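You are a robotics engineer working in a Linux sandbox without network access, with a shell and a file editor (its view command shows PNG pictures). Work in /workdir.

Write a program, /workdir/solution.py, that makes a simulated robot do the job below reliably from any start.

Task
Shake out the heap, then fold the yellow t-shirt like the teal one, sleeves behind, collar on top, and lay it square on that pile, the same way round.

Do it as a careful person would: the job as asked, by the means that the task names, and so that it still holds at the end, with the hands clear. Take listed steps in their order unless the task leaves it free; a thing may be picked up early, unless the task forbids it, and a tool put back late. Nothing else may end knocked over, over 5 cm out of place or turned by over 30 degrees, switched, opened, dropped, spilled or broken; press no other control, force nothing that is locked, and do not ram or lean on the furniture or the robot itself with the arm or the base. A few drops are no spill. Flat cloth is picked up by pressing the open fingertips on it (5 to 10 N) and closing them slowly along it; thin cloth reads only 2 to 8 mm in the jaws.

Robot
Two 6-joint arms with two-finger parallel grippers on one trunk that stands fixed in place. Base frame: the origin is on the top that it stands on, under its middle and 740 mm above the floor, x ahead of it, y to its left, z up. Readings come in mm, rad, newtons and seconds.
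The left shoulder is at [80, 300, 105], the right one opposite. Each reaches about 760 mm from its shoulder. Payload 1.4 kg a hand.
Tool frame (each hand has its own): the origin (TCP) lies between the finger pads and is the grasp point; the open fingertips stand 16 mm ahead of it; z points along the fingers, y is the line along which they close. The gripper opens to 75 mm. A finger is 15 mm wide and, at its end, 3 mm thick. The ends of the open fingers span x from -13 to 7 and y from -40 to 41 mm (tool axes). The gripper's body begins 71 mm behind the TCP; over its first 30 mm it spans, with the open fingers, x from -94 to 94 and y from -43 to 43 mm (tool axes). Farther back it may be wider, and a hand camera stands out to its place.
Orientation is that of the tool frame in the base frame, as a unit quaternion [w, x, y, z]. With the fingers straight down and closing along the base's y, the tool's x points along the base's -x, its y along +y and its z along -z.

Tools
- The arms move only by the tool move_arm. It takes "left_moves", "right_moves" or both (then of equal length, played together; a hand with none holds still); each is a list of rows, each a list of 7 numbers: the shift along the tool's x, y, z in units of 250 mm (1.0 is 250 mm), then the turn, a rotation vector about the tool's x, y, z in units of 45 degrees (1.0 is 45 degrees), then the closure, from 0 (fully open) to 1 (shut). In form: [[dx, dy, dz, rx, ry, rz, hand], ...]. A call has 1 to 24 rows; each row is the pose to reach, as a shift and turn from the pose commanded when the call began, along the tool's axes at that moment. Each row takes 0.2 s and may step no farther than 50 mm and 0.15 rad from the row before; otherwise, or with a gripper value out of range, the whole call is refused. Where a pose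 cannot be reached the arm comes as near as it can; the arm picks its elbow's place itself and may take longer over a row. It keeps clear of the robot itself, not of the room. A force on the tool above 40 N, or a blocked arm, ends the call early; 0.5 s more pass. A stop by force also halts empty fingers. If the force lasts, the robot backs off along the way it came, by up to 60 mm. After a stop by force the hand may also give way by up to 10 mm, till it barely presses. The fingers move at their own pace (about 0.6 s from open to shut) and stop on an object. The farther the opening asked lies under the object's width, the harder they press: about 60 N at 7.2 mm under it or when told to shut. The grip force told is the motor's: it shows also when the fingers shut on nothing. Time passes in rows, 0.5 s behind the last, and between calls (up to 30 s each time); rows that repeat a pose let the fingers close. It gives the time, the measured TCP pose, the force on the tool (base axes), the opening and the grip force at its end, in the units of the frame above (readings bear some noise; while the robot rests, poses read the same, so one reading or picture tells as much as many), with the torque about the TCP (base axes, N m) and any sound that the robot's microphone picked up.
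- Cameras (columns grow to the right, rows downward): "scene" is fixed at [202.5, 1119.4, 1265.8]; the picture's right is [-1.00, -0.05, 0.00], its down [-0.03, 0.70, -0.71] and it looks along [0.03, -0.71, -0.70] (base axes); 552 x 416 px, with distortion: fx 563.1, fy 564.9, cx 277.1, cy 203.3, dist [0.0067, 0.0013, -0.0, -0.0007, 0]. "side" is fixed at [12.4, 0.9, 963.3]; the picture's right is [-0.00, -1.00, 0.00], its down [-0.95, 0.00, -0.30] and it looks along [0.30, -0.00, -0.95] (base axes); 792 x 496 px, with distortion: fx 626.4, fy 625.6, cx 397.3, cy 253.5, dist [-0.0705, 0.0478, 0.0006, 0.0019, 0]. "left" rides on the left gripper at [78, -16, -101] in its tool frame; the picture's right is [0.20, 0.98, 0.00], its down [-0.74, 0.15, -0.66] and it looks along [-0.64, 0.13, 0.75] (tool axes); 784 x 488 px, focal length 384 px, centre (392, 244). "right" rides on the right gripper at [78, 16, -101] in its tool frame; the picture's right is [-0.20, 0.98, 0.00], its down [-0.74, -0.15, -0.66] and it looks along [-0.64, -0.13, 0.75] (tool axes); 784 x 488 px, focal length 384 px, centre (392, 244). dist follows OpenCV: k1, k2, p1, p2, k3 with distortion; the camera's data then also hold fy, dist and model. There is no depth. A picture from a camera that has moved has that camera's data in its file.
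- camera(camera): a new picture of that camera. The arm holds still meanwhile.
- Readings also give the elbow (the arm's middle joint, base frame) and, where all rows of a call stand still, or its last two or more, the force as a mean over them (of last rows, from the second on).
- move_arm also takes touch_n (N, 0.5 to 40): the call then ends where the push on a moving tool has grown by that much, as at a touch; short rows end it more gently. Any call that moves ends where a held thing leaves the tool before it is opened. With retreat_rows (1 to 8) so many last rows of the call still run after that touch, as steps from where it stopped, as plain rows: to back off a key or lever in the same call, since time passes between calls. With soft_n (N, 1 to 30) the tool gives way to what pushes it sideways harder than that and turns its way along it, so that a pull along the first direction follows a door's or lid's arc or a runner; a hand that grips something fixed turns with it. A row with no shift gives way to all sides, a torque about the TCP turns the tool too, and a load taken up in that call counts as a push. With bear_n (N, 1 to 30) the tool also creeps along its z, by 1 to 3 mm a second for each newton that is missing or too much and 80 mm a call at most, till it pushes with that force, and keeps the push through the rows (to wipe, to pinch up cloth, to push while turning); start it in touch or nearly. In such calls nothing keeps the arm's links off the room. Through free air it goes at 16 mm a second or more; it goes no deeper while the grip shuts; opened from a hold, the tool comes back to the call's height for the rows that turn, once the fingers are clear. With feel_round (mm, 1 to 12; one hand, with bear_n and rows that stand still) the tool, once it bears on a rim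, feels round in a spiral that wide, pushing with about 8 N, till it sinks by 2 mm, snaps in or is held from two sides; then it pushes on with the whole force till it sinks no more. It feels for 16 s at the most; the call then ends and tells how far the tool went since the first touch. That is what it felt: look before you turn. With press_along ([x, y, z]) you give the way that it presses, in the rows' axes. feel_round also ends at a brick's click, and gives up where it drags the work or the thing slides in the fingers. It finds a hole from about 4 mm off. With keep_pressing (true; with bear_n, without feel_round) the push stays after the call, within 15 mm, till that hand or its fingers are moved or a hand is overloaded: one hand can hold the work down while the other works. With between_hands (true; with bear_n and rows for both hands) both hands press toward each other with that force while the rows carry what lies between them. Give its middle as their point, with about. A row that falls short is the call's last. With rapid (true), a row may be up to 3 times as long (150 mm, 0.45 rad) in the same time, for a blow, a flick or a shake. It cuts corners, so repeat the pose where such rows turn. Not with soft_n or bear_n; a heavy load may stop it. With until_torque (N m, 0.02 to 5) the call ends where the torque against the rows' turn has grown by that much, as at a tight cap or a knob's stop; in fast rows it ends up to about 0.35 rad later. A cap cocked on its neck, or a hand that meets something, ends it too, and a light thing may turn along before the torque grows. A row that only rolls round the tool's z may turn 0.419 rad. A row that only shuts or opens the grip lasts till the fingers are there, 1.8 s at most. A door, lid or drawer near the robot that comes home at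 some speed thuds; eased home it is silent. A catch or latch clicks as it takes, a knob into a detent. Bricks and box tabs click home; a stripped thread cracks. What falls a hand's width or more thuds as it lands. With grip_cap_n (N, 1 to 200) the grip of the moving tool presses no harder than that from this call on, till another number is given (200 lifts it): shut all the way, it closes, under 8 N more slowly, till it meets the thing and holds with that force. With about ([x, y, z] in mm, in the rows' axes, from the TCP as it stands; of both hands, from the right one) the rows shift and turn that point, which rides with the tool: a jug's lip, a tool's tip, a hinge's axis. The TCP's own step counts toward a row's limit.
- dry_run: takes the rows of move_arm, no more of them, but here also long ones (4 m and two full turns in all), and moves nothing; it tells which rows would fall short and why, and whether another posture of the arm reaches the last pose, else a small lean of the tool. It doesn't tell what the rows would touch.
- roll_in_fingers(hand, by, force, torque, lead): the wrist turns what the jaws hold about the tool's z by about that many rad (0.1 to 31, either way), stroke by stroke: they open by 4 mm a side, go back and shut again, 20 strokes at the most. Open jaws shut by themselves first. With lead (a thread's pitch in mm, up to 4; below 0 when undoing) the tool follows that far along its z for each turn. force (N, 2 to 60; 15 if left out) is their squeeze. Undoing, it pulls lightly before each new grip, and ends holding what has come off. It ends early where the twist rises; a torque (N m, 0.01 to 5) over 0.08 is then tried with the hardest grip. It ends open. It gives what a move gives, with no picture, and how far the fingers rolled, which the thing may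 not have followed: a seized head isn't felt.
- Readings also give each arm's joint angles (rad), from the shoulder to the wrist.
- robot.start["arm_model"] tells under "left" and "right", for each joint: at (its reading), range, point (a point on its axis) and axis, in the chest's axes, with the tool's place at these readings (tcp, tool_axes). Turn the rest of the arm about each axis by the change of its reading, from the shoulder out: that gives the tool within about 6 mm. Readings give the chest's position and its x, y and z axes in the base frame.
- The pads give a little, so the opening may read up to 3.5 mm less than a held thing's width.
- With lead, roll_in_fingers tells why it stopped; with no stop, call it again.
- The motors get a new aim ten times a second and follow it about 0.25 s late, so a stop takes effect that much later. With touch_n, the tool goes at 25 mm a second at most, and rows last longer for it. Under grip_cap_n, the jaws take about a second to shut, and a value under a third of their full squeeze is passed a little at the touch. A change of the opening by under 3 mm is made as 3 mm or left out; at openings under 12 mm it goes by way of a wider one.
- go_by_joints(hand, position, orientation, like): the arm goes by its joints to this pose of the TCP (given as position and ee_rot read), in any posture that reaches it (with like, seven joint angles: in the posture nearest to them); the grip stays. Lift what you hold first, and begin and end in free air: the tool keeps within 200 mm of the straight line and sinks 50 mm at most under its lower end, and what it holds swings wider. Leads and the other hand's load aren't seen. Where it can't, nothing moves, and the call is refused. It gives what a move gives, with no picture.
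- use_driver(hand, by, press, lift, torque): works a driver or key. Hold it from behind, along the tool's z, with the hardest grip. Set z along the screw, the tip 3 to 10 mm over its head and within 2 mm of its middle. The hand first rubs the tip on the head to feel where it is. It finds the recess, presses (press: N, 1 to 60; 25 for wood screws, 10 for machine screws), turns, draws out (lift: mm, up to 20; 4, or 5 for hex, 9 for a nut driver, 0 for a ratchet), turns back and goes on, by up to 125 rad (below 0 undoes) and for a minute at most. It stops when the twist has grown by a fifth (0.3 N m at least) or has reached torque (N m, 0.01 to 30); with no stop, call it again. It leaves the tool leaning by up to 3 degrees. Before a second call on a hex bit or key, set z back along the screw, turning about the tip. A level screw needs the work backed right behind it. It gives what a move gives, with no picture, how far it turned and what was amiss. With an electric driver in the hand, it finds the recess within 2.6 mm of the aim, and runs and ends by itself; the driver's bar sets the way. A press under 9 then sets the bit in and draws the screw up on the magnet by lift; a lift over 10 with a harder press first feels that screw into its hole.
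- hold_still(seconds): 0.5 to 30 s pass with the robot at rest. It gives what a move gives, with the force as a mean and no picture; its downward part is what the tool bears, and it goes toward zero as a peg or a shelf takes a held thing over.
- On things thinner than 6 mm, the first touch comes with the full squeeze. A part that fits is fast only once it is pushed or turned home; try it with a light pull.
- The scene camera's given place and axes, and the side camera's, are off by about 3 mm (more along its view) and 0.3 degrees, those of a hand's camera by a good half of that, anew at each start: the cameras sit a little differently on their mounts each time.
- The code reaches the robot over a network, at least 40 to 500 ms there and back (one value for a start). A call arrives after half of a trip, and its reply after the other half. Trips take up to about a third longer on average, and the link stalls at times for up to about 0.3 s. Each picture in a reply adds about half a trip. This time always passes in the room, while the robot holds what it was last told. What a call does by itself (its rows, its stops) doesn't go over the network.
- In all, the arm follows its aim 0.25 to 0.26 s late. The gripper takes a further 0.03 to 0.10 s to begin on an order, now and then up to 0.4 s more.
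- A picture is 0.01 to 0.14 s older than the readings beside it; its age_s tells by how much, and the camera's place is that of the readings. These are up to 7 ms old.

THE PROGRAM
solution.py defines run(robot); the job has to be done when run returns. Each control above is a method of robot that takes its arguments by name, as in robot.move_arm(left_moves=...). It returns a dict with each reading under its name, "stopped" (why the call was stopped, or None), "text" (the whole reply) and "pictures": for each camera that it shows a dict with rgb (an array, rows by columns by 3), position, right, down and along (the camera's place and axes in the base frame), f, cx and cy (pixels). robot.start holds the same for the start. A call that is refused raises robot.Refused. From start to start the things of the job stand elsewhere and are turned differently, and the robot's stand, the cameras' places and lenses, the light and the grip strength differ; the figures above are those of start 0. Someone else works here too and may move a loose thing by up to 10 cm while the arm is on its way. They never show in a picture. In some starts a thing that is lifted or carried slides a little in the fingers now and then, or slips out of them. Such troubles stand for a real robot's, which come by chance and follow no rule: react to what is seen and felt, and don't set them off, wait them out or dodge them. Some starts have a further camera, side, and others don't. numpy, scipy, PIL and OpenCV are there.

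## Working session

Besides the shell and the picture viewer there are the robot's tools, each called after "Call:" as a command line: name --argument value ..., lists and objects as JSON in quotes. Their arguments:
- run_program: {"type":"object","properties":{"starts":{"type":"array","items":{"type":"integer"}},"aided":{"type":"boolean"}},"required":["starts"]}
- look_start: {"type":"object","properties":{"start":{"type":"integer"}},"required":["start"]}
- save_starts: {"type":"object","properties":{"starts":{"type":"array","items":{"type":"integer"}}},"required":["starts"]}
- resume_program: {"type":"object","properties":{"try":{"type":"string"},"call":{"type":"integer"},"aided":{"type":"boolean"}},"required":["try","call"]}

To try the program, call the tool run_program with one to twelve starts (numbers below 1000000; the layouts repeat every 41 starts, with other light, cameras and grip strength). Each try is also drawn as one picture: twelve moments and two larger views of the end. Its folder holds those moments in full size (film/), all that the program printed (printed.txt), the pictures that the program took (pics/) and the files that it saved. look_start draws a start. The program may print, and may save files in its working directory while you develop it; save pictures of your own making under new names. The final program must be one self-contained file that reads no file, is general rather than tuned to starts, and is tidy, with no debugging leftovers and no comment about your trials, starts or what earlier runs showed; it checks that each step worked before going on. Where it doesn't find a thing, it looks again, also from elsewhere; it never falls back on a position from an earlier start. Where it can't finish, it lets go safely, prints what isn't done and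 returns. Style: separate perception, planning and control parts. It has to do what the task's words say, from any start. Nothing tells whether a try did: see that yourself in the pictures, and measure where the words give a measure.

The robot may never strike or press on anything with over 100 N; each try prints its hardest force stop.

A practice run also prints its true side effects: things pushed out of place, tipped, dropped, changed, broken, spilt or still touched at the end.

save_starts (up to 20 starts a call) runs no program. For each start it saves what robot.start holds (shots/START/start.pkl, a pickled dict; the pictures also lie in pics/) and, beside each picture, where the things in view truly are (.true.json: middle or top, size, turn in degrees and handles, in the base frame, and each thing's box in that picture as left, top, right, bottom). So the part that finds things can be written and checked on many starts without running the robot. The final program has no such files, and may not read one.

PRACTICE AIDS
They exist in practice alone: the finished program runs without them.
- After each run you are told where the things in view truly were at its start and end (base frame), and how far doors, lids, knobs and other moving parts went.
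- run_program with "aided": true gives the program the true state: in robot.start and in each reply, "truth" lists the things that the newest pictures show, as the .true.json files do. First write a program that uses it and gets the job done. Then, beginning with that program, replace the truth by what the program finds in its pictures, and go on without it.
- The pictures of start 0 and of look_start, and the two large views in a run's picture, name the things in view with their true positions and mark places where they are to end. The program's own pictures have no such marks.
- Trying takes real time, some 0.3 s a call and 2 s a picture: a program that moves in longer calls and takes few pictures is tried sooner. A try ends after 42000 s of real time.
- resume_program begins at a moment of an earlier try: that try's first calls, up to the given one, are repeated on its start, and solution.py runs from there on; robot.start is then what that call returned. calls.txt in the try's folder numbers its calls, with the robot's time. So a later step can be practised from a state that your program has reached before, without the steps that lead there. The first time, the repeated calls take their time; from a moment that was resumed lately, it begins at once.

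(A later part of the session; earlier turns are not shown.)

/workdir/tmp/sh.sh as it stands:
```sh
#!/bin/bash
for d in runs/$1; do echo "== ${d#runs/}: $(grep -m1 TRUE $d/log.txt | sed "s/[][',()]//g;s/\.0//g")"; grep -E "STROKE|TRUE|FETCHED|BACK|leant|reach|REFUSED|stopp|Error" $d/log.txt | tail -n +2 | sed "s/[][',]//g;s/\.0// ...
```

```bash
cd /workdir && cat src/50_job.py
```

```text
# ----------------------------------------------------------------------------------------------
# The job
# ----------------------------------------------------------------------------------------------

class Job:
    """Looks, chooses the next plan, has it carried out and checks what came of it."""

    ATTEMPTS, TRIES, SPREADING_STEPS, STROKES = 4, 3, 16, 12
    TEAL_HEIGHT, LAID_HEIGHT = PILE_HEIGHT - 6.0, PILE_HEIGHT + 16.0
    TEAL_TOP = is_teal, TEAL_HEIGHT, Cut.FOLDED

    def __init__(self, robot):
        self.body = Body(robot)
        self.hands = Hands(self.body)
        self.spreading, self.folding = Spreading(self.body.arms), Folding(self.body.arms)
        self.stacking, self.shifting = Stacking(self.body.arms), Shifting(self.body.arms)
        self.cameras = [camera for camera in ("side", "scene") if camera in robot.start["pictures"]]
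        self.pile = self.home = None
        self.pile_top = self.TEAL_TOP
        self.left_to_do = "the yellow t-shirt is not shaken out"

    def do(self):
        self.calibrate()
        for _ in range(self.ATTEMPTS):
            if self.home is not None:
                self.clear_pile()
            self.spread()
            if self.fold() and self.stack():
                self.left_to_do = "the pile is not back in its place"
                if not self.return_pile():
                    raise GiveUp("it can't be pushed there")
                return
        raise GiveUp("the attempts are used up")

    def wind_up(self):
        """Let go of everything and leave the pile where it belongs."""
        self.hands.rise(HANDS)
        if self.home is not None:
            self.return_pile()
        self.hands.park()

    # Looking

    def calibrate(self):
        """Find out where the hands truly are when the joints read as they do; else the readings have to do."""
        for hand in HANDS * 2:
            if self.body.arms[hand] is self.body.models[hand]:
                self.hands.park()
                overview, views = self.body.picture(self.cameras[0]), self.hands.survey(hand, table_views(SIDE[hand]))
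                self.body.arms[hand] = Calibration(self.body.models[hand], overview, views).true_arm()

    def look(self, height=4.0):
        """The yellow shirt on the table."""
        self.hands.park()
        for camera in self.cameras * 2:
            cloth = Cloth([self.body.picture(camera)], is_yellow, height)
            if cloth.found:
                return cloth
        raise GiveUp("the yellow t-shirt is nowhere in view")

    def look_left(self, colour, height):
        """The left arm hides some of the pile's side wherever it is, so two pictures are put together."""
        self.hands.uncover_pile()
        first = self.body.picture(self.cameras[0])
        self.hands.park()
        return Cloth([first, self.body.picture(self.cameras[0])], colour, height)

    def find_pile(self, up=None):
        """The pile's rectangle, by the shirt that lies on top; None if too little of that shows."""
        colour, height, outline = self.pile_top
        return self.look_left(colour, height).folded_box(up, outline)

    def search_pile(self):
        """The pile's rectangle as the left hand's camera shows it."""
        views = self.hands.survey("left", pile_views(self.body.arms["left"]))
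        pile = Cloth([picture for _, picture in views], is_teal, self.TEAL_HEIGHT).folded_box()
        if pile is None:
            raise GiveUp("the pile is nowhere in view")
        return pile

    # Carrying out a plan

    def perform(self, cloth, *plans):
        """Carry out plans that hold the cloth together, unless it has been moved; tells whether all went well."""
        grasps = {}
        for plan in plans:
            grasps.update(plan.grasps)
            if not (self.hands.hover(plan) and not cloth.has_moved(self.body.picture(self.cameras[0]))
                    and self.hands.pinch(plan) and self.hands.follow(plan.path)):
                self.hands.put_back(grasps)
                return False
        if plan.away:
            self.hands.let_go(plan.away)
        return self.hands.move(plan.retreat)

    def persist(self, planner, height):
        """Look, plan and act till it has gone well; False if it doesn't, or if the cloth isn't fit for the step."""
        for _ in range(self.TRIES):
            cloth = self.look(height)
            plans = planner(cloth)
            if not plans or None in plans:
                return False
            if self.perform(cloth, *plans):
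                return True
        return False

    # Shaking out

    def spread(self):
        """Shake the shirt out till it lies ready for folding."""
        self.left_to_do, history = "the yellow t-shirt is not shaken out", []
        for _ in range(self.SPREADING_STEPS):
            cloth = self.look()
            placing = cloth.matcher.fit(Cut.BODY)
            if self.lies_ready(cloth, placing):
                return
            plan = next((plan for plan in self.spreading_plans(cloth, placing, history) if plan is not None), None)
            if plan is None:
                raise GiveUp("the shirt lies out of reach")
            self.perform(cloth, plan)
            history.append(plan.name)
        raise GiveUp("the shirt doesn't come to lie flat")

    @staticmethod
    def lies_ready(cloth, placing):
        offset = placing.origin - Spreading.HEM_PLACE
        return (placing.score > 0.8 and not cloth.shows_print() and abs(heading(placing.up)) < deg(10)
                and -20 < offset[0] < 25 and abs(offset[1]) < 28)

    def spreading_plans(self, cloth, body, history):
        """The plans that may bring the shirt on, the most promising first."""
        hem, top = cloth.matcher.fit(Cut.HEM), cloth.matcher.fit(Cut.TOP)
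        known = body if body.score > 0.8 else top if top.score > 0.72 else None
        sleeves = []
        if known is not None:
            for side in (-1, 1) if cloth.shows_print() else (1, -1):
                outward = unit(known.at(Cut.CUFF_TOP, side) - known.at((380.0, 0.0)))
                sleeves.append(cloth.outermost(known.at((320.0, 235.0), side), outward))
            if sleeves[0][1] < sleeves[1][1] - 100:
                yield self.spreading.drag(cloth, sleeves[0])
        if hem.score > 0.85 and cloth.shows_hem(hem) and history[-3:].count("hem") < 3:
            yield self.spreading.by_hem(cloth, hem)
        if history[-3:].count("ends") < 3:
            ends = sleeves or history[-1:] == ["ends"] and cloth.triangle_cuffs() or cloth.ends()
            if np.linalg.norm(ends[0] - ends[1]) > 370:
                yield self.spreading.by_ends(cloth, ends)
        corners = cloth.corners()
        for corner in np.roll(corners, -(history[-1:] == ["drag"]), axis=0):
            yield self.spreading.drag(cloth, corner)

    # Folding

    def fold(self):
        """Fold both sides in and the hem up, and draw the packet aside; tells whether it has come out neat."""
        self.left_to_do = "the yellow t-shirt is not folded"
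        steps = (self.left_side, 4.0), (self.right_side, 4.0), (self.hem_up, 8.0), (self.aside, 12.0)
        return all(self.persist(*step) for step in steps) and self.packet(self.look(20.0)) is not None

    def left_side(self, cloth):
        placing = cloth.matcher.fit(Cut.BODY)
        return self.lies_ready(cloth, placing) and self.folding.side(cloth, placing, 1)

    def right_side(self, cloth):
        placing = cloth.matcher.fit(Cut.RIGHT_SIDE, up=AHEAD)
        return placing.score > 0.7 and self.folding.side(cloth, placing, -1)

    def hem_up(self, cloth):
        strip = cloth.box(AHEAD)
        return strip.measures(410.0, 185.0, 40.0) and [self.folding.half(cloth, strip, 204.0)]

    def aside(self, cloth):
        packet = cloth.box(AHEAD)
        return packet.measures(205.0, 185.0, 40.0) and [self.folding.fetch(packet)]

    @staticmethod
    def packet(cloth):
        """The box of the folded shirt, or None if it isn't neat."""
        box = cloth.box(AHEAD)
        return box if box.measures(229.0, 185.0, 35.0) else None

    # Stacking

    def stack(self):
        """Draw the pile within reach and lay the folded shirt on it; tells whether it lies there neatly."""
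        self.left_to_do = "the yellow t-shirt is folded but not on the pile"
        self.fetch_pile()
        for _ in range(self.TRIES):
            cloth = self.look(20.0)
            packet = self.packet(cloth)
            if packet is None or cloth.shows_print() or self.perform(cloth, self.stacking.lay(cloth, packet, self.pile)):
                break
        self.left_to_do = "the yellow t-shirt doesn't lie neatly on the pile"
        laid = self.look_left(is_yellow, self.LAID_HEIGHT)
        if not laid.found or self.pile.distances(laid.points.mean(0)) > 0:
            return False
        laid.strays_from(self.pile)
        self.hands.move(self.stacking.pat(self.pile))
        laid = self.look_left(is_yellow, self.LAID_HEIGHT)
        self.pile_top = is_yellow, self.LAID_HEIGHT, laid.outline_on(self.pile)
        return laid.shows_print() and max(laid.strays_from(self.pile)) < 24

    def fetch_pile(self):
        """Draw the pile to where both hands reach it, and note where it stood."""
        self.pile = self.home = self.find_pile() or self.search_pile()
        self.shift_pile(self.shifting.draw, self.shifting.working_place(self.home))

    def shift_pile(self, planner, goal, angle=10.0):
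        """Stroke the pile toward the goal for as long as it follows, looking each time where it has got to."""
        in_vain = 0
        for _ in range(self.STROKES):
            before = self.pile
            stroke = None if before.is_near(goal, 20.0, deg(angle)) else planner(before, goal)
            if stroke is None or in_vain == self.TRIES:
                return
            self.hands.stroke(stroke)
            self.pile = self.find_pile(unit(before.up + stroke.place.up)) or stroke.place
            in_vain += self.pile.is_near(before, 4.0, deg(2))

    def return_pile(self):
        """Push the pile back to where it stood; tells whether it is there."""
        self.shift_pile(self.shifting.push, self.home, 16.0)
        return self.pile.is_near(self.home, 42.0, deg(25))

    def clear_pile(self):
        """Take a badly laid shirt off the pile, and put the pile back to make room."""
        for _ in range(3):
            cloth = self.look_left(is_yellow, PILE_HEIGHT)
            if not cloth.found or self.pile.distances(cloth.points).min() > 0:
                break
            plan = self.spreading.take_off(cloth, self.pile)
            if plan is not None:
                self.perform(cloth, plan)
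        self.pile_top = self.TEAL_TOP
        self.pile = self.find_pile(self.pile.up) or self.pile
        self.shift_pile(self.shifting.draw, self.home)
        self.home = None


def run(robot):
    job = Job(robot)
    try:
        job.do()
        print("The yellow t-shirt lies folded on the pile.")
    except (GiveUp, robot.Refused) as reason:
        print(f"Not done: {job.left_to_do} ({reason}).")
        with suppress(GiveUp, robot.Refused):
            job.wind_up()
```

Call:
run_program --starts '[168,172,173,175,178,180,181,186,187,188,189,197]' --aided true

```text
start 168: the program ran to its end; ended at 208 s after 110 calls; force stops 0; side effects: none; picture: runs/061_start168/film.png
truly, at the start (base frame, mm): yellow t-shirt middle [327.0, -239.0, 32.0], its own corners (two of the hem, then the upper outer ends) [[406.0, -235.0, 1.0], [334.0, -244.0, 1.0], [278.0, -141.0, 1.0], [382.0, -316.0, 1.0]], the middle of its top edge [243.0, -217.0, 5.0], 21% lying open; folded teal t-shirt middle [299.0, 368.0, 31.0], turned 82.0 degrees; folded red t-shirt middle [301.0, 370.0, 10.0], turned 79.0 degrees
truly, at the end (base frame, mm): yellow t-shirt middle [327.0, -239.0, 32.0], its own corners (two of the hem, then the upper outer ends) [[406.0, -235.0, 1.0], [334.0, -244.0, 1.0], [278.0, -141.0, 1.0], [382.0, -316.0, 1.0]], the middle of its top edge [243.0, -217.0, 5.0], 21% lying open; folded teal t-shirt middle [310.0, 368.0, 31.0], turned 81.0 degrees; folded red t-shirt middle [307.0, 357.0, 10.0], turned 76.0 degrees
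The yellow t-shirt lies folded on the pile.

start 172: the program ran to its end; ended at 271 s after 140 calls; force stops 0; side effects: none; picture: runs/061_start172/film.png
truly, at the start (base frame, mm): yellow t-shirt middle [333.0, -221.0, 32.0], its own corners (two of the hem, then the upper outer ends) [[254.0, -225.0, 1.0], [326.0, -216.0, 1.0], [382.0, -319.0, 1.0], [278.0, -144.0, 1.0]], the middle of its top edge [417.0, -243.0, 5.0], 20% lying open; folded teal t-shirt middle [300.0, 417.0, 31.0], turned 68.0 degrees; folded red t-shirt middle [301.0, 409.0, 10.0], turned 66.0 degrees
truly, at the end (base frame, mm): yellow t-shirt middle [333.0, -221.0, 32.0], its own corners (two of the hem, then the upper outer ends) [[254.0, -225.0, 1.0], [326.0, -216.0, 1.0], [382.0, -319.0, 1.0], [278.0, -144.0, 1.0]], the middle of its top edge [417.0, -243.0, 5.0], 20% lying open; folded teal t-shirt middle [302.0, 425.0, 31.0], turned 71.0 degrees; folded red t-shirt middle [300.0, 408.0, 10.0], turned 67.0 degrees
The yellow t-shirt lies folded on the pile.

start 173: the program ran to its end; ended at 236 s after 118 calls; force stops 0; side effects: none; picture: runs/061_start173/film.png
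truly, at the start (base frame, mm): yellow t-shirt middle [333.0, -221.0, 32.0], its own corners (two of the hem, then the upper outer ends) [[254.0, -225.0, 1.0], [326.0, -216.0, 1.0], [382.0, -319.0, 1.0], [278.0, -144.0, 1.0]], the middle of its top edge [417.0, -243.0, 5.0], 20% lying open; folded teal t-shirt middle [284.0, 352.0, 31.0], turned 119.0 degrees; folded red t-shirt middle [288.0, 353.0, 10.0], turned 117.0 degrees
truly, at the end (base frame, mm): yellow t-shirt middle [333.0, -221.0, 32.0], its own corners (two of the hem, then the upper outer ends) [[254.0, -225.0, 1.0], [326.0, -216.0, 1.0], [382.0, -319.0, 1.0], [278.0, -144.0, 1.0]], the middle of its top edge [417.0, -243.0, 5.0], 20% lying open; folded teal t-shirt middle [282.0, 353.0, 31.0], turned 117.0 degrees; folded red t-shirt middle [290.0, 344.0, 10.0], turned 112.0 degrees
The yellow t-shirt lies folded on the pile.

start 175: the program ran to its end; ended at 213 s after 120 calls; force stops 0; side effects: none; picture: runs/061_start175/film.png
truly, at the start (base frame, mm): yellow t-shirt middle [327.0, -239.0, 32.0], its own corners (two of the hem, then the upper outer ends) [[406.0, -235.0, 1.0], [334.0, -244.0, 1.0], [278.0, -141.0, 1.0], [382.0, -316.0, 1.0]], the middle of its top edge [243.0, -217.0, 5.0], 21% lying open; folded teal t-shirt middle [283.0, 356.0, 31.0], turned 108.0 degrees; folded red t-shirt middle [285.0, 350.0, 10.0], turned 106.0 degrees
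truly, at the end (base frame, mm): yellow t-shirt middle [327.0, -239.0, 32.0], its own corners (two of the hem, then the upper outer ends) [[406.0, -235.0, 1.0], [334.0, -244.0, 1.0], [278.0, -141.0, 1.0], [382.0, -316.0, 1.0]], the middle of its top edge [243.0, -217.0, 5.0], 21% lying open; folded teal t-shirt middle [282.0, 356.0, 31.0], turned 114.0 degrees; folded red t-shirt middle [287.0, 343.0, 10.0], turned 108.0 degrees
The yellow t-shirt lies folded on the pile.

start 178: the program ran to its end; ended at 262 s after 147 calls; force stops 0; side effects: none; picture: runs/061_start178/film.png
truly, at the start (base frame, mm): yellow t-shirt middle [333.0, -121.0, 32.0], its own corners (two of the hem, then the upper outer ends) [[254.0, -125.0, 1.0], [326.0, -116.0, 1.0], [382.0, -219.0, 1.0], [278.0, -44.0, 1.0]], the middle of its top edge [417.0, -143.0, 5.0], 20% lying open; folded red t-shirt middle [191.0, 536.0, 10.0], turned 73.0 degrees; folded teal t-shirt middle [189.0, 538.0, 31.0], turned 76.0 degrees
truly, at the end (base frame, mm): yellow t-shirt middle [333.0, -120.0, 31.0], its own corners (two of the hem, then the upper outer ends) [[254.0, -125.0, 1.0], [326.0, -116.0, 1.0], [382.0, -219.0, 1.0], [278.0, -44.0, 1.0]], the middle of its top edge [417.0, -143.0, 5.0], 20% lying open; folded teal t-shirt middle [191.0, 554.0, 31.0], turned 90.0 degrees; folded red t-shirt middle [190.0, 541.0, 10.0], turned 82.0 degrees; iron cord middle [-226.0, 650.0, 176.0]; linen press cord middle [-246.0, 508.0, 134.0]
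The yellow t-shirt lies folded on the pile.

start 180: the program ran to its end; ended at 215 s after 122 calls; force stops 0; side effects: none; picture: runs/061_start180/film.png
truly, at the start (base frame, mm): yellow t-shirt middle [327.0, -239.0, 32.0], its own corners (two of the hem, then the upper outer ends) [[406.0, -235.0, 1.0], [334.0, -244.0, 1.0], [278.0, -141.0, 1.0], [382.0, -316.0, 1.0]], the middle of its top edge [243.0, -217.0, 5.0], 21% lying open; folded teal t-shirt middle [340.0, 322.0, 31.0], turned 70.0 degrees; folded red t-shirt middle [341.0, 315.0, 10.0], turned 67.0 degrees
truly, at the end (base frame, mm): yellow t-shirt middle [327.0, -239.0, 32.0], its own corners (two of the hem, then the upper outer ends) [[406.0, -235.0, 1.0], [334.0, -244.0, 1.0], [278.0, -141.0, 1.0], [382.0, -316.0, 1.0]], the middle of its top edge [243.0, -217.0, 5.0], 21% lying open; folded teal t-shirt middle [339.0, 329.0, 31.0], turned 79.0 degrees; folded red t-shirt middle [337.0, 318.0, 10.0], turned 71.0 degrees
The yellow t-shirt lies folded on the pile.

start 181: the program ran to its end; ended at 253 s after 147 calls; force stops 0; side effects: none; picture: runs/061_start181/film.png
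truly, at the start (base frame, mm): yellow t-shirt middle [333.0, -121.0, 32.0], its own corners (two of the hem, then the upper outer ends) [[254.0, -125.0, 1.0], [326.0, -116.0, 1.0], [382.0, -219.0, 1.0], [278.0, -44.0, 1.0]], the middle of its top edge [417.0, -143.0, 5.0], 20% lying open; folded red t-shirt middle [214.0, 533.0, 10.0], turned 67.0 degrees; folded teal t-shirt middle [213.0, 540.0, 31.0], turned 70.0 degrees
truly, at the end (base frame, mm): yellow t-shirt middle [333.0, -121.0, 31.0], its own corners (two of the hem, then the upper outer ends) [[254.0, -125.0, 1.0], [326.0, -116.0, 1.0], [382.0, -219.0, 1.0], [278.0, -44.0, 1.0]], the middle of its top edge [417.0, -143.0, 5.0], 20% lying open; folded teal t-shirt middle [222.0, 565.0, 31.0], turned 83.0 degrees; folded red t-shirt middle [220.0, 548.0, 10.0], turned 75.0 degrees
The yellow t-shirt lies folded on the pile.

start 186: the program ran to its end; ended at 293 s after 126 calls; force stops 0; side effects: none; picture: runs/061_start186/film.png
truly, at the start (base frame, mm): yellow t-shirt middle [327.0, -239.0, 32.0], its own corners (two of the hem, then the upper outer ends) [[406.0, -235.0, 1.0], [334.0, -244.0, 1.0], [278.0, -141.0, 1.0], [382.0, -316.0, 1.0]], the middle of its top edge [243.0, -217.0, 5.0], 21% lying open; folded teal t-shirt middle [337.0, 322.0, 31.0], turned 117.0 degrees; folded red t-shirt middle [340.0, 322.0, 10.0], turned 114.0 degrees
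truly, at the end (base frame, mm): yellow t-shirt middle [327.0, -239.0, 32.0], its own corners (two of the hem, then the upper outer ends) [[406.0, -235.0, 1.0], [334.0, -244.0, 1.0], [278.0, -141.0, 1.0], [382.0, -316.0, 1.0]], the middle of its top edge [243.0, -217.0, 5.0], 21% lying open; folded teal t-shirt middle [337.0, 330.0, 31.0], turned 100.0 degrees; folded red t-shirt middle [337.0, 300.0, 10.0], turned 97.0 degrees
The yellow t-shirt lies folded on the pile.

start 187: the program ran to its end; ended at 297 s after 153 calls; force stops 0; side effects: none; picture: runs/061_start187/film.png
truly, at the start (base frame, mm): yellow t-shirt middle [327.0, -139.0, 32.0], its own corners (two of the hem, then the upper outer ends) [[406.0, -135.0, 1.0], [334.0, -144.0, 1.0], [278.0, -41.0, 1.0], [382.0, -216.0, 1.0]], the middle of its top edge [243.0, -117.0, 5.0], 21% lying open; folded red t-shirt middle [246.0, 563.0, 10.0], turned 68.0 degrees; folded teal t-shirt middle [244.0, 570.0, 31.0], turned 70.0 degrees
truly, at the end (base frame, mm): yellow t-shirt middle [327.0, -139.0, 32.0], its own corners (two of the hem, then the upper outer ends) [[406.0, -135.0, 1.0], [334.0, -144.0, 1.0], [278.0, -41.0, 1.0], [382.0, -216.0, 1.0]], the middle of its top edge [243.0, -117.0, 5.0], 21% lying open; folded teal t-shirt middle [269.0, 577.0, 31.0], turned 80.0 degrees; folded red t-shirt middle [268.0, 566.0, 10.0], turned 73.0 degrees
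The yellow t-shirt lies folded on the pile.

start 188: the program ran to its end; ended at 225 s after 125 calls; force stops 0; side effects: none; picture: runs/061_start188/film.png
truly, at the start (base frame, mm): yellow t-shirt middle [333.0, -221.0, 32.0], its own corners (two of the hem, then the upper outer ends) [[254.0, -225.0, 1.0], [326.0, -216.0, 1.0], [382.0, -319.0, 1.0], [278.0, -144.0, 1.0]], the middle of its top edge [417.0, -243.0, 5.0], 20% lying open; folded teal t-shirt middle [284.0, 406.0, 31.0], turned 65.0 degrees; folded red t-shirt middle [286.0, 397.0, 10.0], turned 62.0 degrees
truly, at the end (base frame, mm): yellow t-shirt middle [333.0, -221.0, 32.0], its own corners (two of the hem, then the upper outer ends) [[254.0, -225.0, 1.0], [326.0, -216.0, 1.0], [382.0, -319.0, 1.0], [278.0, -144.0, 1.0]], the middle of its top edge [417.0, -243.0, 5.0], 20% lying open; folded teal t-shirt middle [291.0, 416.0, 31.0], turned 74.0 degrees; folded red t-shirt middle [286.0, 393.0, 10.0], turned 68.0 degrees
The yellow t-shirt lies folded on the pile.

start 189: the program ran to its end; ended at 258 s after 134 calls; force stops 0; side effects: none; picture: runs/061_start189/film.png
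truly, at the start (base frame, mm): yellow t-shirt middle [333.0, -221.0, 32.0], its own corners (two of the hem, then the upper outer ends) [[254.0, -225.0, 1.0], [326.0, -216.0, 1.0], [382.0, -319.0, 1.0], [278.0, -144.0, 1.0]], the middle of its top edge [417.0, -243.0, 5.0], 20% lying open; folded teal t-shirt middle [260.0, 313.0, 31.0], turned 97.0 degrees; folded red t-shirt middle [260.0, 306.0, 10.0], turned 94.0 degrees
truly, at the end (base frame, mm): yellow t-shirt middle [333.0, -221.0, 32.0], its own corners (two of the hem, then the upper outer ends) [[254.0, -225.0, 1.0], [326.0, -216.0, 1.0], [382.0, -319.0, 1.0], [278.0, -144.0, 1.0]], the middle of its top edge [417.0, -243.0, 5.0], 20% lying open; folded teal t-shirt middle [254.0, 314.0, 31.0], turned 93.0 degrees; folded red t-shirt middle [270.0, 302.0, 10.0], turned 90.0 degrees
The yellow t-shirt lies folded on the pile.

start 197: the program ran to its end; ended at 310 s after 147 calls; force stops 0; side effects: none; picture: runs/061_start197/film.png
truly, at the start (base frame, mm): yellow t-shirt middle [327.0, -139.0, 32.0], its own corners (two of the hem, then the upper outer ends) [[406.0, -135.0, 1.0], [334.0, -144.0, 1.0], [278.0, -41.0, 1.0], [382.0, -216.0, 1.0]], the middle of its top edge [243.0, -117.0, 5.0], 21% lying open; folded red t-shirt middle [205.0, 560.0, 10.0], turned 91.0 degrees; folded teal t-shirt middle [205.0, 565.0, 31.0], turned 93.0 degrees
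truly, at the end (base frame, mm): yellow t-shirt middle [327.0, -139.0, 32.0], its own corners (two of the hem, then the upper outer ends) [[406.0, -135.0, 1.0], [334.0, -144.0, 1.0], [278.0, -41.0, 1.0], [382.0, -216.0, 1.0]], the middle of its top edge [243.0, -117.0, 5.0], 21% lying open; folded teal t-shirt middle [207.0, 570.0, 31.0], turned 104.0 degrees; folded red t-shirt middle [205.0, 555.0, 10.0], turned 98.0 degrees
The yellow t-shirt lies folded on the pile.
```

```bash
cd /workdir && bash tmp/sh.sh "061_start1*" | sed 's/(red [^)]*)//g; s/BACK \(True\|False\).*/BACK \1/' | grep -v "^  draw" | cut -c1-220 | head -120; grep -E "SEARCH|SIDE|stopped in" runs/061_start*/log.txt | cut -c1-200
```

```text
== 061_start168: TRUE teal 299 368 -8 red 301 370 -11
 (teal 299 368 -8)  
  FETCHED (386 160 2) (296 367 -7) 
  push from (386 160 2) to (r 318 265 7)   (teal 361 262 3)  
  push from (358 261 3) to (l 300 257 3)   (teal 298 258 7)  
  push from (295 257 8) to (l 296 367 -10)   (teal 310 368 -9)  
  BACK True
== 061_start172: TRUE teal 300 417 -22 red 301 409 -24
 (teal 300 417 -22)  
  FETCHED (391 158 4) (304 418 -21) 
  push from (391 158 4) to (r 321 264 7)   (teal 356 259 3)  
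  push from (360 261 3) to (l 291 256 3)   (teal 284 254 5)  
  push from (287 255 6) to (l 299 398 -15)   (teal 312 391 -16)  
  push from (316 392 -15) to (l 299 397 -15)   (teal 291 397 -13)  
  push from (296 399 -13) to (l 304 417 -23)  #132 t=256.7 real 1 move_arm n=3 | l 209 320 69 gap 74.9/0 F 0 1 -1  left hand out of reach approached as far as the arm can: row 2 (row 2: the arm wo  (teal 302 425 -19)  
  BACK True
== 061_start173: TRUE teal 284 352 29 red 288 353 27
 (teal 284 352 29)  
  FETCHED (395 166 4) (284 351 31) 
  push from (395 166 4) to (r 335 268 6)   (teal 369 263 1)  
  push from (370 262 3) to (l 318 260 3)   (teal 310 260 4)  
  push from (311 259 5) to (l 284 351 27)   (teal 282 353 27)  
  BACK True
== 061_start175: TRUE teal 283 356 18 red 285 350 16
 (teal 283 356 18)  
  FETCHED (397 163 5) (279 355 19) 
  push from (397 163 5) to (r 329 264 7)   (teal 372 262 2)  
  push from (369 262 3) to (l 305 259 3)   (teal 307 257 4)  
  push from (304 257 5) to (l 279 355 23)   (teal 282 356 24)  
  BACK True
== 061_start178: TRUE teal 189 538 -14 red 191 536 -17
 (teal 189 538 -14)  
  FETCHED (389 159 3) (191 538 -14) 
  push from (389 159 3) to (r 321 265 7)   (teal 361 265 3)  
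  push from (360 266 4) to (l 262 259 4)   (teal 258 259 8)  
  push from (258 260 9) to (l 225 397 2)   (teal 235 400 3)  
  push from (236 401 4) to (l 218 540 -6)   (teal 230 554 -4)  
  push from (231 554 -4) to (l 194 556 -4)   (teal 191 554 0)  
  BACK True
== 061_start180: TRUE teal 340 322 -20 red 341 315 -23
 (teal 340 322 -20)  
  FETCHED (391 156 1) (338 326 -19) 
  push from (391 156 1) to (r 323 266 7)   (teal 364 273 4)  
  push from (361 277 5) to (l 335 275 5)   (teal 331 272 4)  
  push from (329 276 5) to (l 338 325 -20)   (teal 338 355 -9)  
  push from (336 359 -8) to (l 334 327 -11)   (teal 339 329 -11)  
  BACK True
== 061_start181: TRUE teal 213 540 -20 red 214 533 -23
 (teal 213 540 -20)  
  FETCHED (389 158 3) (214 542 -20) 
  push from (389 158 3) to (r 320 265 7)   (teal 363 262 3)  
  push from (362 265 4) to (l 258 258 4)   (teal 257 253 6)  
  push from (256 256 6) to (l 232 396 -2)   (teal 247 403 -1)  
  push from (247 405 -1) to (l 243 542 -12)   (teal 258 559 -10)  
  push from (258 560 -10) to (l 221 567 -10)   (teal 222 565 -7)  
  push from (222 566 -7) to None  
  BACK True
== 061_start186: TRUE teal 337 322 27 red 340 322 24
 (teal 337 322 27)  
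  FETCHED (386 171 7) (341 323 28) 
  push from (386 171 7) to (r 379 285 0)   (teal 390 280 -4)  
  push from (394 282 -3) to (l 346 284 -3)   (teal 338 283 -4)  
  push from (343 285 -3) to (l 341 324 17)   (teal 337 330 10)  
  push from (341 332 11) to None  
  BACK True
== 061_start187: TRUE teal 244 570 -20 red 246 563 -22
 (teal 244 570 -20)  
  FETCHED (387 161 1) (242 574 -20) 
  push from (387 161 1) to (r 321 266 7)   (teal 363 262 2)  
  push from (362 263 3) to (l 258 258 3)   (teal 262 258 6)  
  push from (261 259 7) to (l 240 399 -1)   (teal 253 407 -2)  
  push from (253 408 -1) to (l 247 548 -10)   (teal 270 564 -11)  
  push from (247 548 -10) to (l 248 573 -12)   (teal 269 577 -10)  
  BACK True
== 061_start188: TRUE teal 284 406 -25 red 286 397 -28
 (teal 284 406 -25)  
  FETCHED (383 158 2) (286 403 -24) 
  push from (383 158 2) to (r 315 265 7)   (teal 357 266 3)  
  push from (357 264 4) to (l 271 258 4)   (teal 269 263 6)  
  push from (271 261 6) to (l 286 403 -19)   (teal 305 412 -18)  
  push from (307 409 -17) to (l 290 415 -17)   (teal 291 416 -16)  
  BACK True
== 061_start189: TRUE teal 260 313 7 red 260 306 4
 (teal 260 313 7)  
  FETCHED (392 163 8) (255 314 8) 
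  push from (392 163 8) to (r 321 262 7)   (teal 364 258 1)  
  push from (358 259 2) to (l 264 256 2)   (teal 293 246 5)  
  push from (287 247 6) to (l 269 245 6)   (teal 252 245 5)  
  push from (247 247 6) to (l 253 313 0)   (teal 254 314 3)  
  BACK True
== 061_start197: TRUE teal 205 565 3 red 205 560 1
 (teal 205 565 3)  
  FETCHED (387 165 -2) (207 563 4) 
  push from (387 165 -2) to (r 326 268 7)   (teal 362 263 2)  
  push from (362 263 3) to (l 258 257 3)   (teal 257 263 5)  
  push from (259 262 6) to (l 239 401 9)   (teal 240 401 9)  
  push from (241 400 10) to (l 213 537 12)   (teal 217 544 12)  
  push from (218 542 13) to (l 210 563 12)   (teal 207 570 14)  
  BACK True
runs/061_start168/log.txt:SIDE mid [296.0, 367.0] up 173 L 229 W 189 over 0
runs/061_start168/log.txt:SEARCH (290, 365, -7)
runs/061_start172/log.txt:SIDE mid [304.0, 418.0] up 159 L 229 W 189 over 0
runs/061_start172/log.txt:SEARCH (303, 423, -21)
runs/061_start173/log.txt:SIDE mid [284.0, 350.0] up -149 L 229 W 189 over 0
runs/061_start173/log.txt:SEARCH (282, 352, 30)
runs/061_start175/log.txt:SIDE mid [279.0, 355.0] up -161 L 229 W 189 over 0
runs/061_start175/log.txt:SEARCH (278, 356, 19)
runs/061_start178/log.txt:SIDE mid [191.0, 538.0] up 166 L 229 W 189 over 0
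runs/061_start178/log.txt:SEARCH (194, 542, -14)
runs/061_start180/log.txt:SIDE mid [338.0, 326.0] up 161 L 229 W 189 over 0
runs/061_start180/log.txt:SEARCH (331, 328, -20)
runs/061_start181/log.txt:SIDE mid [214.0, 542.0] up 160 L 229 W 189 over 0
runs/061_start181/log.txt:SEARCH (215, 543, -19)
runs/061_start186/log.txt:SIDE mid [341.0, 323.0] up -152 L 229 W 189 over 0
runs/061_start186/log.txt:SEARCH (334, 323, 27)
runs/061_start187/log.txt:SIDE None
runs/061_start187/log.txt:SEARCH (242, 575, -19)
runs/061_start188/log.txt:SIDE mid [286.0, 403.0] up 156 L 229 W 189 over 0
runs/061_start188/log.txt:SEARCH (284, 410, -24)
runs/061_start189/log.txt:SIDE mid [255.0, 314.0] up -172 L 229 W 189 over 0
runs/061_start189/log.txt:SEARCH (265, 320, -176)
runs/061_start197/log.txt:SIDE mid [207.0, 563.0] up -176 L 229 W 189 over 0
runs/061_start197/log.txt:SEARCH (205, 567, 4)
```

```bash
cd /workdir && cat src/30_plans.py
```

```text
# ----------------------------------------------------------------------------------------------
# Planning: what the hands do with the cloth
# ----------------------------------------------------------------------------------------------

@dataclass
class Plan:
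    """Pinch with jaws that open by `bite`, follow the path, and draw off by the shifts in `away`.

    While the jaws close, the hands move into the cloth by `draw`; half the bite keeps the inner finger still.
    """

    name: str
    grasps: dict
    path: list
    away: dict
    bite: float = 44.0
    draw: float = 0.0
    least_gap: float = 1.0
    hover: float = 120.0
    approach: list = field(default_factory=list)
    retreat: list = field(default_factory=list)


def arc(start, end, part, end_height, rise):
    """A point on the bow along which the fingertips fold an edge over."""
    angle, way = np.pi * part, np.subtract(end, start)
    height = 10.0 + part * (end_height - 10.0) + rise * np.linalg.norm(way) / 2 * np.sin(angle)
    return at_height(start + way * (1 - np.cos(angle)) / 2, height)


def on_table(pose):
    """A grasp's pose has its TCP at the height of the surface."""
    return replace(pose, position=at_height(pose.position, 0.0))


def table_views(side):
    """Poses with the wrist turned in different ways, from which a hand's camera sees much of the bare table."""
    return [Pose.of_tips((x, y, 150.0), tool_axes(side * deg(yaw), deg(lean), side * deg(toward)), 0.5)
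            for x, y, yaw, lean, toward in ((175.0, side * 65.0, -102, 28, -90), (165.0, side * -110.0, 0, 30, -90),
                                            (400.0, 65.0 + side * 45.0, 50, 35, -30),
                                            (300.0, 120.0 + side * 75.0, -102, 28, -90))]


def pile_views(arm):
    """Poses from which the left hand's camera sees the table's left end."""
    places = (340.0, 400.0), (280.0, 520.0), (200.0, 440.0)
    return [arm.stance(at_height(place, 165.0), arm.bearing(place), OPEN) for place in places]


class Spreading:
    """Plans that take the shirt from any state toward lying flat, face down, its collar away from the robot."""

    HEM_PLACE = np.array([138.0, -8.0])

    def __init__(self, arms):
        self.arms = arms

    def drag(self, cloth, corner):
        """Lift the shirt by one corner so that it drops open, and draw it out toward the left."""
        inward = cloth.inward(corner)
        point = corner + 15.0 * inward
        hand = "right" if point[1] < 40 else "left"
        start, end = {"right": ((450.0, -340.0), (320.0, 120.0)), "left": ((330.0, -250.0), (320.0, 120.0))}[hand]
        arm, turn = self.arms[hand], wrap(-2 * heading(left_of(inward))) / 2
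        grasp = arm.grasp(point, inward, [(end, turn)])
        if grasp is None:
            return None

        def at(place, height, part):
            place = at_height(place, height)
            return Waypoint({hand: arm.stance(place, grasp.yaw + part * (grasp.ideal_yaw + turn - grasp.yaw))})

        along = np.subtract(end, start)
        path = [at((point + start) / 2, 250, 0), at(start, 490, 0.2), at(start + 0.12 * along, 380, 0.3),
                at(start + 0.7 * along, 90, 0.8), at(end, 28, 1)]
        return Plan("drag", {hand: grasp}, path, {hand: 28.0 * unit(along)}, bite=38.0)

    def take_off(self, cloth, pile):
        """Lift the shirt off the pile, high enough to trail nowhere, and put it down on the free side of the table."""
        arm = self.arms["left"]
        depth = Map.read(ndimage.distance_transform_edt(cloth.mask), cloth.points) * Map.CELL
        beyond = pile.distances(cloth.points)
        merit = np.minimum(depth, 40.0) - 100.0 * (np.abs(beyond) < 35.0) - 0.05 * np.linalg.norm(cloth.points - cloth.points.mean(0), axis=1)
        best = np.argmax(merit)
        point = cloth.points[best]
        grasp = arm.grasp(point, direction(arm.bearing(point) + np.pi / 2), floor=PILE_HEIGHT * (beyond[best] < 0))
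        if grasp is None:
            return None
        places = [at_height(point, 150.0), (390.0, 200.0, 420.0), (350.0, -150.0, 400.0), (330.0, -170.0, 70.0)]
        path = [Waypoint({"left": arm.stance(place, arm.bearing(place))}) for place in places]
        return Plan("take off", {"left": grasp}, path, {"left": (0.0, 0.0)}, bite=50.0)

    def by_ends(self, cloth, ends):
        """Shake the shirt by two ends, such as the sleeves."""
        left, right = sorted(ends, key=lambda point: -point[1])
        width = min(np.linalg.norm(left - right) - 38.0, 435.0)
        inward = {"left": cloth.inward(left), "right": cloth.inward(right)}
        return self._hang("ends", {"left": left, "right": right}, inward, width, 350.0, (192.0, -38.0), shake=True)

    def by_hem(self, cloth, placing):
        """Hang the shirt by the corners of its hem."""
        corners, inward = {}, {}
        for hand, side in zip(HANDS, sorted((1, -1), key=lambda side: -side * placing.across[1])):
            inward[hand] = unit(placing.up - side * placing.across)
            corners[hand] = cloth.outermost(placing.at(Cut.HEM_CORNER, side), -inward[hand], 30.0)
        return self._hang("hem", corners, inward, 296.0, Cut.LENGTH, self.HEM_PLACE + [24.0, 0.0], shake=False)

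    def _hang(self, name, corners, inward, width, length, end, shake):
        """Lift the shirt taut between the hands, take it out over the table's edge and draw it back to `end`."""
        points = {hand: corners[hand] + 14.0 * inward[hand] for hand in HANDS}
        between = points["left"] - points["right"]
        if unit(between)[1] < 0.4:
            return None
        turns_over = (inward["left"] + inward["right"]) @ left_of(between) > 0
        grasps, yaws = {}, {}
        for hand, side in SIDE.items():
            slant = wrap(2 * (heading(inward[hand]) + np.pi / 2 - heading(between))) / 2
            line, y = heading(between) + slant, end[1] + side * width / 2
            turns = np.pi / 2 - line + np.array([0.0, -slant if turns_over else slant])
            later = [((450.0, y), turns[0]), ((end[0], y), turns[1])]
            grasps[hand] = self.arms[hand].grasp(points[hand], inward[hand], later)
            if grasps[hand] is None:
                return None
            yaws[hand] = grasps[hand].ideal_yaw + turns

        def at(x, z, part=0.0, apart=width, level=False, **pace):
            poses = {}
            for hand, side in SIDE.items():
                arm, place = self.arms[hand], np.array([x, end[1] + side * apart / 2, z])
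                poses[hand] = arm.stance(place, np.dot((1 - part, part), yaws[hand]), least_lean=88.0 * level)
            return Waypoint(poses, **pace)

        top, first_x = length + 35.0, np.clip((points["left"][0] + points["right"][0]) / 2 - 80.0, 300.0, 400.0)
        path = [at(first_x, 260, apart=min(width, np.linalg.norm(between)) - 10), at(420, top, level=True)]
        if shake:
            path += [at(420 + x, top + z, level=True, rows=1, rapid=True)
                     for x, z in ((50, -60), (-50, 20), (50, -60), (-50, 20), (0, 0))]
        beyond = TABLE_END + 45.0
        path += [at(beyond, top - 30), at(beyond, 170), at(480, 80, 0.3), at(300, 45, 0.7), at(end[0], 26, 1)]
        away = {hand: (0.0, side * 24.0) if shake else (-20.0, side * 16.0) for hand, side in SIDE.items()}
        return Plan(name, grasps, path, away, bite=42.0)


class Folding:
    """Plans that fold the flat shirt, which lies face down with its collar away from the robot."""

    SHOULDER_FOLD, HEM_FOLD = 86.0, 79.0
    FETCH_PLACE = np.array([185.0, -50.0])

    def __init__(self, arms):
        self.arms = arms

    @staticmethod
    def _mirrored(placing, side, point, fold_line, slack):
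        """Where a point of the cloth comes to lie when that side is folded in."""
        outward = side * placing.across
        return point - (2 * ((point - placing.origin) @ outward - fold_line) - slack) * outward

    def side(self, cloth, placing, side):
        """Two plans that fold one side in, or none.

        The other side's arm reaches over to the hem's corner and lifts it out of the way of this side's arm,
        which takes the sleeve. Then both turn the edge over together.
        """
        own, other = HANDS[::side]
        corner, corner_at = self._corner(other, cloth, placing, side)
        sleeve, sleeve_at = self._sleeve(own, cloth, placing, side)
        if sleeve is None:
            return []
        away = -30.0 * side * placing.across
        waiting = Pose(np.array([200.0, -side * 50.0, 130.0]), tool_axes(side * deg(20), deg(15), side * deg(70)), 0.5)
        beside = self.arms[own].stance(at_height(sleeve.pose.position[:2] - 3 * away, 130.0), 0.0, 0.5)
        path = [Waypoint({other: corner_at(max(part, 0.3)), own: sleeve_at(part)}) for part in np.linspace(0.1, 1, 10)]
        return [Plan("corner", {other: corner}, [Waypoint({other: corner_at(part)}) for part in (0.15, 0.3)], {}, 40.0, 20.0,
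                     hover=70.0, approach=[Waypoint({other: waiting}, swing=True)]),
                Plan("sleeve", {own: sleeve}, path, {own: away, other: away}, 46.0, 23.0, hover=70.0,
                     approach=[Waypoint({own: beside}, swing=True)], retreat=[Waypoint({other: waiting, own: beside})])]

    def _corner(self, hand, cloth, placing, side):
        """The grasp across the side seam at the hem, and the poses of its fold, in which the hand tips over."""
        outward = side * placing.across
        corner = cloth.outermost(placing.at(Cut.HEM_CORNER, side), outward - placing.up, 30.0)
        start = cloth.edge(corner + 22.0 * placing.up, -outward) - 26.0 * outward
        end = self._mirrored(placing, side, start, self.HEM_FOLD, 14.0)

        def leaning(tips, lean):
            return Pose.of_tips(tips, tool_axes(heading(placing.up), deg(lean), heading(outward)))

        def at(part):
            return leaning(arc(start, end, part, 19.0, 0.8), np.interp(part, (0.0, 0.3, 1.0), (0.0, 26.0, 40.0)))

        pose = self.arms[hand].first_reached(leaning(at_height(start + 20.0 * outward, 8.0), lean) for lean in range(-8, 12))
        return Grasp(on_table(pose), -outward), at

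    def _sleeve(self, hand, cloth, placing, side):
        """The grasp at the sleeve's top edge, and the poses of its fold, in which the hand turns with that edge."""
        arm, inward, turn = self.arms[hand], direction(heading(placing.up) - side * deg(125)), side * deg(65)
        start = self._sleeve_edge(cloth, placing, side) + 36.0 * inward
        end = self._mirrored(placing, side, start, self.SHOULDER_FOLD, 16.0)
        grasp = arm.grasp(start - 23.0 * inward, inward, [(end, turn)], deg(8))
        return grasp, lambda part: arm.stance(arc(start, end, part, 18.0, 0.8) + [0, 0, TIP_AHEAD], grasp.yaw + part * turn)

    @staticmethod
    def _sleeve_edge(cloth, placing, side):
        """A point of the top edge, as far out as the sleeve lies spread."""
        shoulder, cuff = placing.at(Cut.SHOULDER, side), placing.at(Cut.CUFF_TOP, side)
        along = unit(cuff - shoulder)
        inward = side * left_of(along)
        reach = next((d for d in (75.0, 60.0, 45.0, 30.0) if cloth.covers(shoulder + (d + 8) * along + 14 * inward)[0]), 0)
        return cloth.edge(shoulder + reach * along, inward)

    def half(self, cloth, strip, line):
        """Fold the near edge over a line that lies so far from it, holding it taut by both ends."""
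        starts, plan = edge_plan("half", self.arms, cloth, strip, 34.0, 1.0)
        span = (starts["left"] - starts["right"]) @ strip.across + 8.0

        def at(hand, part):
            end = strip.at(2 * line - 34.0 - strip.length / 2, SIDE[hand] * span / 2)
            place = arc(starts[hand], end, part, 28.0, 0.7)
            place[:2] += strip.across * ((end - place[:2]) @ strip.across) * min(4 * part, 1.0)
            return self.arms[hand].abreast(SIDE[hand], place, strip.up)

        path = [Waypoint({hand: at(hand, part) for hand in HANDS}) for part in np.linspace(0.0, 1.0, 15)[1:]]
        return replace(plan, path=path, away={hand: 34.0 * strip.up for hand in HANDS},
                       retreat=[apart(self.arms, strip, strip.length / 2 - 80.0)])

    def fetch(self, packet):
        """Draw the folded shirt by its closed end off the table's edge and out of the pile's way."""
        arm, bite, tab = self.arms["right"], 46.0, 30.0
        start = packet.at(tab - packet.length / 2)
        grasp = arm.grasp(start - bite / 2 * packet.up, packet.up, tilt=deg(12))
        if grasp is None:
            return None
        end, yaw = self.FETCH_PLACE + tab * AHEAD, grasp.ideal_yaw - heading(packet.up)
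        path = [Waypoint({"right": arm.stance(at_height(place, height), yaw)}, step=30.0)
                for place, height in ((end + 80.0 * AHEAD, 32.0), (end, 26.0))]
        return Plan("fetch", {"right": grasp}, path, {"right": -30.0 * AHEAD}, bite, bite / 2, least_gap=2.0, hover=80.0)


def apart(arms, box, along):
    """Both hands abreast and well apart, above a place on a box's middle line."""
    return Waypoint({hand: arms[hand].abreast(side, at_height(box.at(along, side * 115.0), 115.0), box.up, grip=0.5)
                     for hand, side in SIDE.items()}, swing=True)


def edge_plan(name, arms, cloth, box, tab, least_gap):
    """The beginning of a plan that takes a box's near edge by both ends; gives also the points that are held."""
    bite, starts, grasps = tab + 13.0, {}, {}
    for hand, side in SIDE.items():
        near = cloth.edge(box.at(-box.length / 2, side * (box.width / 2 - 30.0)), box.up)
        rim = cloth.edge(near + 24.0 * box.up + side * 30.0 * box.across, -side * box.across)
        starts[hand] = rim + (tab - 24.0) * box.up - side * 18.0 * box.across
        pose = arms[hand].abreast(side, at_height(starts[hand] - bite / 2 * box.up, 0.0), box.up)
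        grasps[hand] = Grasp(on_table(pose), box.up)
    return starts, Plan(name, grasps, [], {}, bite, bite / 2, least_gap, 80.0, [apart(arms, box, 60.0 - box.length / 2)])


class Stacking:
    """The moves that lift the folded shirt by its closed end and lay it on the pile, turned face up."""

    TAB, NEAREST_HANG = 34.0, 243.0
    DESCENT = (0.0, 38, 1.0), (0.2, 38, 0.8), (0.6, 38, 0.45), (0.8, 38, 0.27), (1.0, 22, 0.22), (1.0, 0, 0.13)

    def __init__(self, arms):
        self.arms = arms

    def lay(self, cloth, packet, pile):
        """Lift the packet till it hangs free, and draw it over the pile's near edge so that it comes to lie taut."""
        starts, plan = edge_plan("lay", self.arms, cloth, packet, self.TAB, 2.0)
        across = {hand: (starts[hand] - packet.middle) @ packet.across + 3.0 * SIDE[hand] for hand in HANDS}
        length = packet.length - self.TAB

        def held(middle, up, height, gap=0.0, **pace):
            places = {hand: at_height(middle + across[hand] * left_of(up), height) for hand in HANDS}
            return Waypoint({hand: self.arms[hand].abreast(SIDE[hand], places[hand], up, grip_for(gap))
                             for hand in HANDS}, **pace)

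        def over(along, height, **pace):
            """The hands so far beyond where the collar is to lie, and so high above the pile."""
            return held(pile.at(packet.length / 2 - along), -pile.up, PILE_HEIGHT + height, **pace)

        path = [held(packet.at(self.TAB - packet.length / 2 + along), packet.up, height, step=30.0)
                for along, height in ((15.0, 60.0), (60.0, 0.8 * length), (60.0, PILE_HEIGHT + length + 28.0))]
        hanging = over(-min(pile.at(packet.length / 2)[0] - self.NEAREST_HANG, 28.0), length + 28.0, step=30.0)
        path += [hanging, replace(hanging, rows=4)]
        path += [over(part * length - short, height * length, step=20.0) for part, short, height in self.DESCENT]
        release = [over(length + along, height, gap=gap, rows=rows)
                   for along, height, gap, rows in ((4, 25, 20, 2), (12, 30, 28, 1), (54, 30, 28, 4), (58, 90, 28, 3))]
        return replace(plan, path=path, retreat=release)

    def pat(self, pile):
        """Shut fingers push in, from both sides, what has spread beyond the pile."""
        def at(along, beyond, height, **pace):
            places = {hand: pile.at(along, -side * (pile.width / 2 + beyond)) for hand, side in SIDE.items()}
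            return Waypoint({hand: self.arms[hand].stance(at_height(place, height), heading(-pile.up))
                             for hand, place in places.items()}, **pace)

        low = PILE_HEIGHT + TIP_AHEAD - 10.0
        pats = [at(along, beyond, low, rows=rows)
                for along in (85.0, 55.0, 25.0) for beyond, rows in ((40.0, 2), (0.0, 3), (0.0, 2), (40.0, 1))]
        return [at(85.0, 40.0, 140.0, swing=True), at(85.0, 40.0, low, rows=4), *pats, at(25.0, 40.0, 140.0)]


@dataclass
class Stroke:
    """A hand feels for a surface at the pose `touch`, goes its way, and should leave the pile at `place`.

    A stroke that glides has to keep its height above that surface; any other presses on it.
    """

    hand: str
    touch: Pose
    way: list
    place: Box
    glides: bool = False


class Shifting:
    """Strokes of open fingertips that bring the pile within both hands' reach, and back again."""

    WIDEST_SLANT, TIGHTEST_BEND, GYRATION = deg(28), 110.0, 80.0
    SHORTEST_PUSH, LONGEST_PUSH = 14.0, 140.0
    LAG, YIELD, BETWEEN_ARMS, FOOT_ROOM = 12.0, 0.7, 240.0, 80.0

    def __init__(self, arms):
        self.arms = arms

    @staticmethod
    def working_place(pile):
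        """The nearest place where both hands can lay a shirt on the pile."""
        return replace(pile, middle=np.array([402.0, 160.0]), up=-AHEAD)

    def draw(self, pile, goal):
        """Press on the middle of the pile and take it along, in short steps so that its shirts stay together.

        The pile turns only while it slides, so a short way begins backward. The soft arm trails its command,
        so the stroke goes a little too far and comes back before the hand lifts.
        """
        arm = self.arms["left"]
        way, turn = goal.middle - pile.middle, np.clip(wrap(heading(goal.up) - heading(pile.up)) / self.YIELD, -0.8, 0.8)
        length = np.linalg.norm(way)
        back = max(120.0 * abs(turn) - length / 2, 0.0)

        def at(distance, part, depth=2.0):
            place = pile.middle + distance * unit(way)
            yaw = arm.bearing((pile.middle + goal.middle) / 2) + (part - 0.5) * turn
            return Pose(at_height(place, PILE_HEIGHT + TIP_AHEAD - depth * arm.pressing_depth(place)), tool_axes(yaw))

        lag = self.LAG * (1 + 1.5 * max(unit(way) @ direction(arm.bearing(goal.middle)), 0.0))
        stops = [*np.arange(0.0, -back, -20.0), *np.arange(-back, length + lag, 20.0), length + lag, length]
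        steps = [Waypoint({"left": at(stop, part)}, rows=rows)
                 for stop, part in zip(stops, np.linspace(0.0, 1.0, len(stops))) for rows in (1, 3)]
        return Stroke("left", at(0, 0, 0.0), steps + [Waypoint({"left": at(length, 1, -1.0)}, rows=3)], goal)

    def push(self, pile, goal):
        """The next push toward the goal, or None. Pushes go against the pile's faces and leave its top alone.

        From the side the pile goes as a cart does, along an arc. By what that arc would pass the goal, the pile is
        first pushed in from ahead. Between the arms it has to stay square, and is taken along at a slant instead.
        """
        way, turn = goal.middle - pile.middle, wrap(heading(goal.up) - heading(pile.up))
        inward, onward = way @ pile.up, way @ -pile.across
        sense, distance = np.copysign(1.0, onward), max(abs(onward), 1.0)
        turn = np.clip(2 * sense * np.arctan2(inward, distance), turn - deg(8), turn + deg(8))
        turn = np.clip(turn, -distance / self.TIGHTEST_BEND, distance / self.TIGHTEST_BEND)
        miss = inward - onward * np.tan(turn / 2)
        if pile.middle[1] < self.BETWEEN_ARMS:
            length = self.BETWEEN_ARMS + 45.0 - pile.middle[1]
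            slant = np.clip(np.arctan2(miss, length) / self.YIELD, -self.WIDEST_SLANT, self.WIDEST_SLANT)
            return self._push(pile, -pile.across, length, wrap(np.pi - heading(pile.up)) + slant / 4, slant)
        foot, part = self.arms["left"].foot, min(self.LONGEST_PUSH / distance, 1.0)
        clear = [way for way in np.arange(miss, 0.0, -5.0) if pile.distances(foot - way * pile.up) > self.FOOT_ROOM]
        slant = sense * np.clip(np.arctan2(miss, distance), -deg(8), deg(8))
        return (self._push(pile, pile.up, max(clear, default=0.0), from_ahead=True)
                or self._push(pile, -sense * pile.across, part * distance / np.cos(turn / 2), part * turn, slant))

    def _push(self, pile, inward, length, turn=0.0, slant=0.0, from_ahead=False):
        """A push by the hand that gets farthest with it. From ahead the wrist can hardly lean, from the side it can."""
        if length < self.SHORTEST_PUSH:
            return None
        depth, leans = (pile.length / 2, (8, 0, -4, -7, -10, -13)) if from_ahead else (pile.width / 2, (32, 38, 26, 44, 20))
        places, touches = self._course(pile, inward, depth - 0.7 * self.LAG, length, turn, slant)
        runs = [(hand, self._run(self.arms[hand], touches, sign, leans)) for hand, sign in product(HANDS, (-1, 1))]
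        hand, poses = max(runs, key=lambda run: len(run[1]))
        if len(poses) < 4:
            return None
        off = poses[-1].moved(at_height(-28.0 * touches[len(poses) - 1][1], 0.0))
        steps = [Waypoint({hand: pose.moved([0, 0, 9.0])}, step=22.0) for pose in poses + [off]]
        return Stroke(hand, poses[0], steps, places[len(poses) - 1], glides=True)

    def _course(self, pile, inward, depth, length, turn, slant):
        """The pile's places during a push, and for each where the fingertips touch and how they face."""
        aside = np.clip(-(self.GYRATION ** 2 * turn / length + depth * np.sin(slant)) / np.cos(slant), -44.0, 44.0)
        places = [pile, pile]
        touches = [(pile.middle - (depth + before) * inward + aside * left_of(inward), inward) for before in (36, 22)]
        for part in np.linspace(0.0, 1.0, 2 + int(length / 30.0)):
            facing = direction(heading(inward) + part * turn)
            middle = pile.middle + part * length * direction(heading(inward) + slant + part * turn / 2)
            places.append(replace(pile, middle=middle, up=direction(heading(pile.up) + part * turn)))
            touches.append((middle - depth * facing + aside * left_of(facing), facing))
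        return places, touches

    @staticmethod
    def _run(arm, touches, sign, leans):
        """Leaning poses whose fingertips touch there side by side, as far as the arm gets with that side ahead."""
        def pushing(touch, facing, lean):
            axes = tool_axes(heading(sign * facing), lean, heading(facing))
            ahead = TIP_AHEAD * np.sin(lean) + 8.0 * np.cos(lean)
            return Pose(at_height(touch - ahead * facing, fingertip_drop(axes, FULL_GAP)), axes)

        poses = (arm.first_reached(pushing(*touch, lean) for lean in deg(leans)) for touch in touches)
        return list(takewhile(arm.reaches, poses))
```

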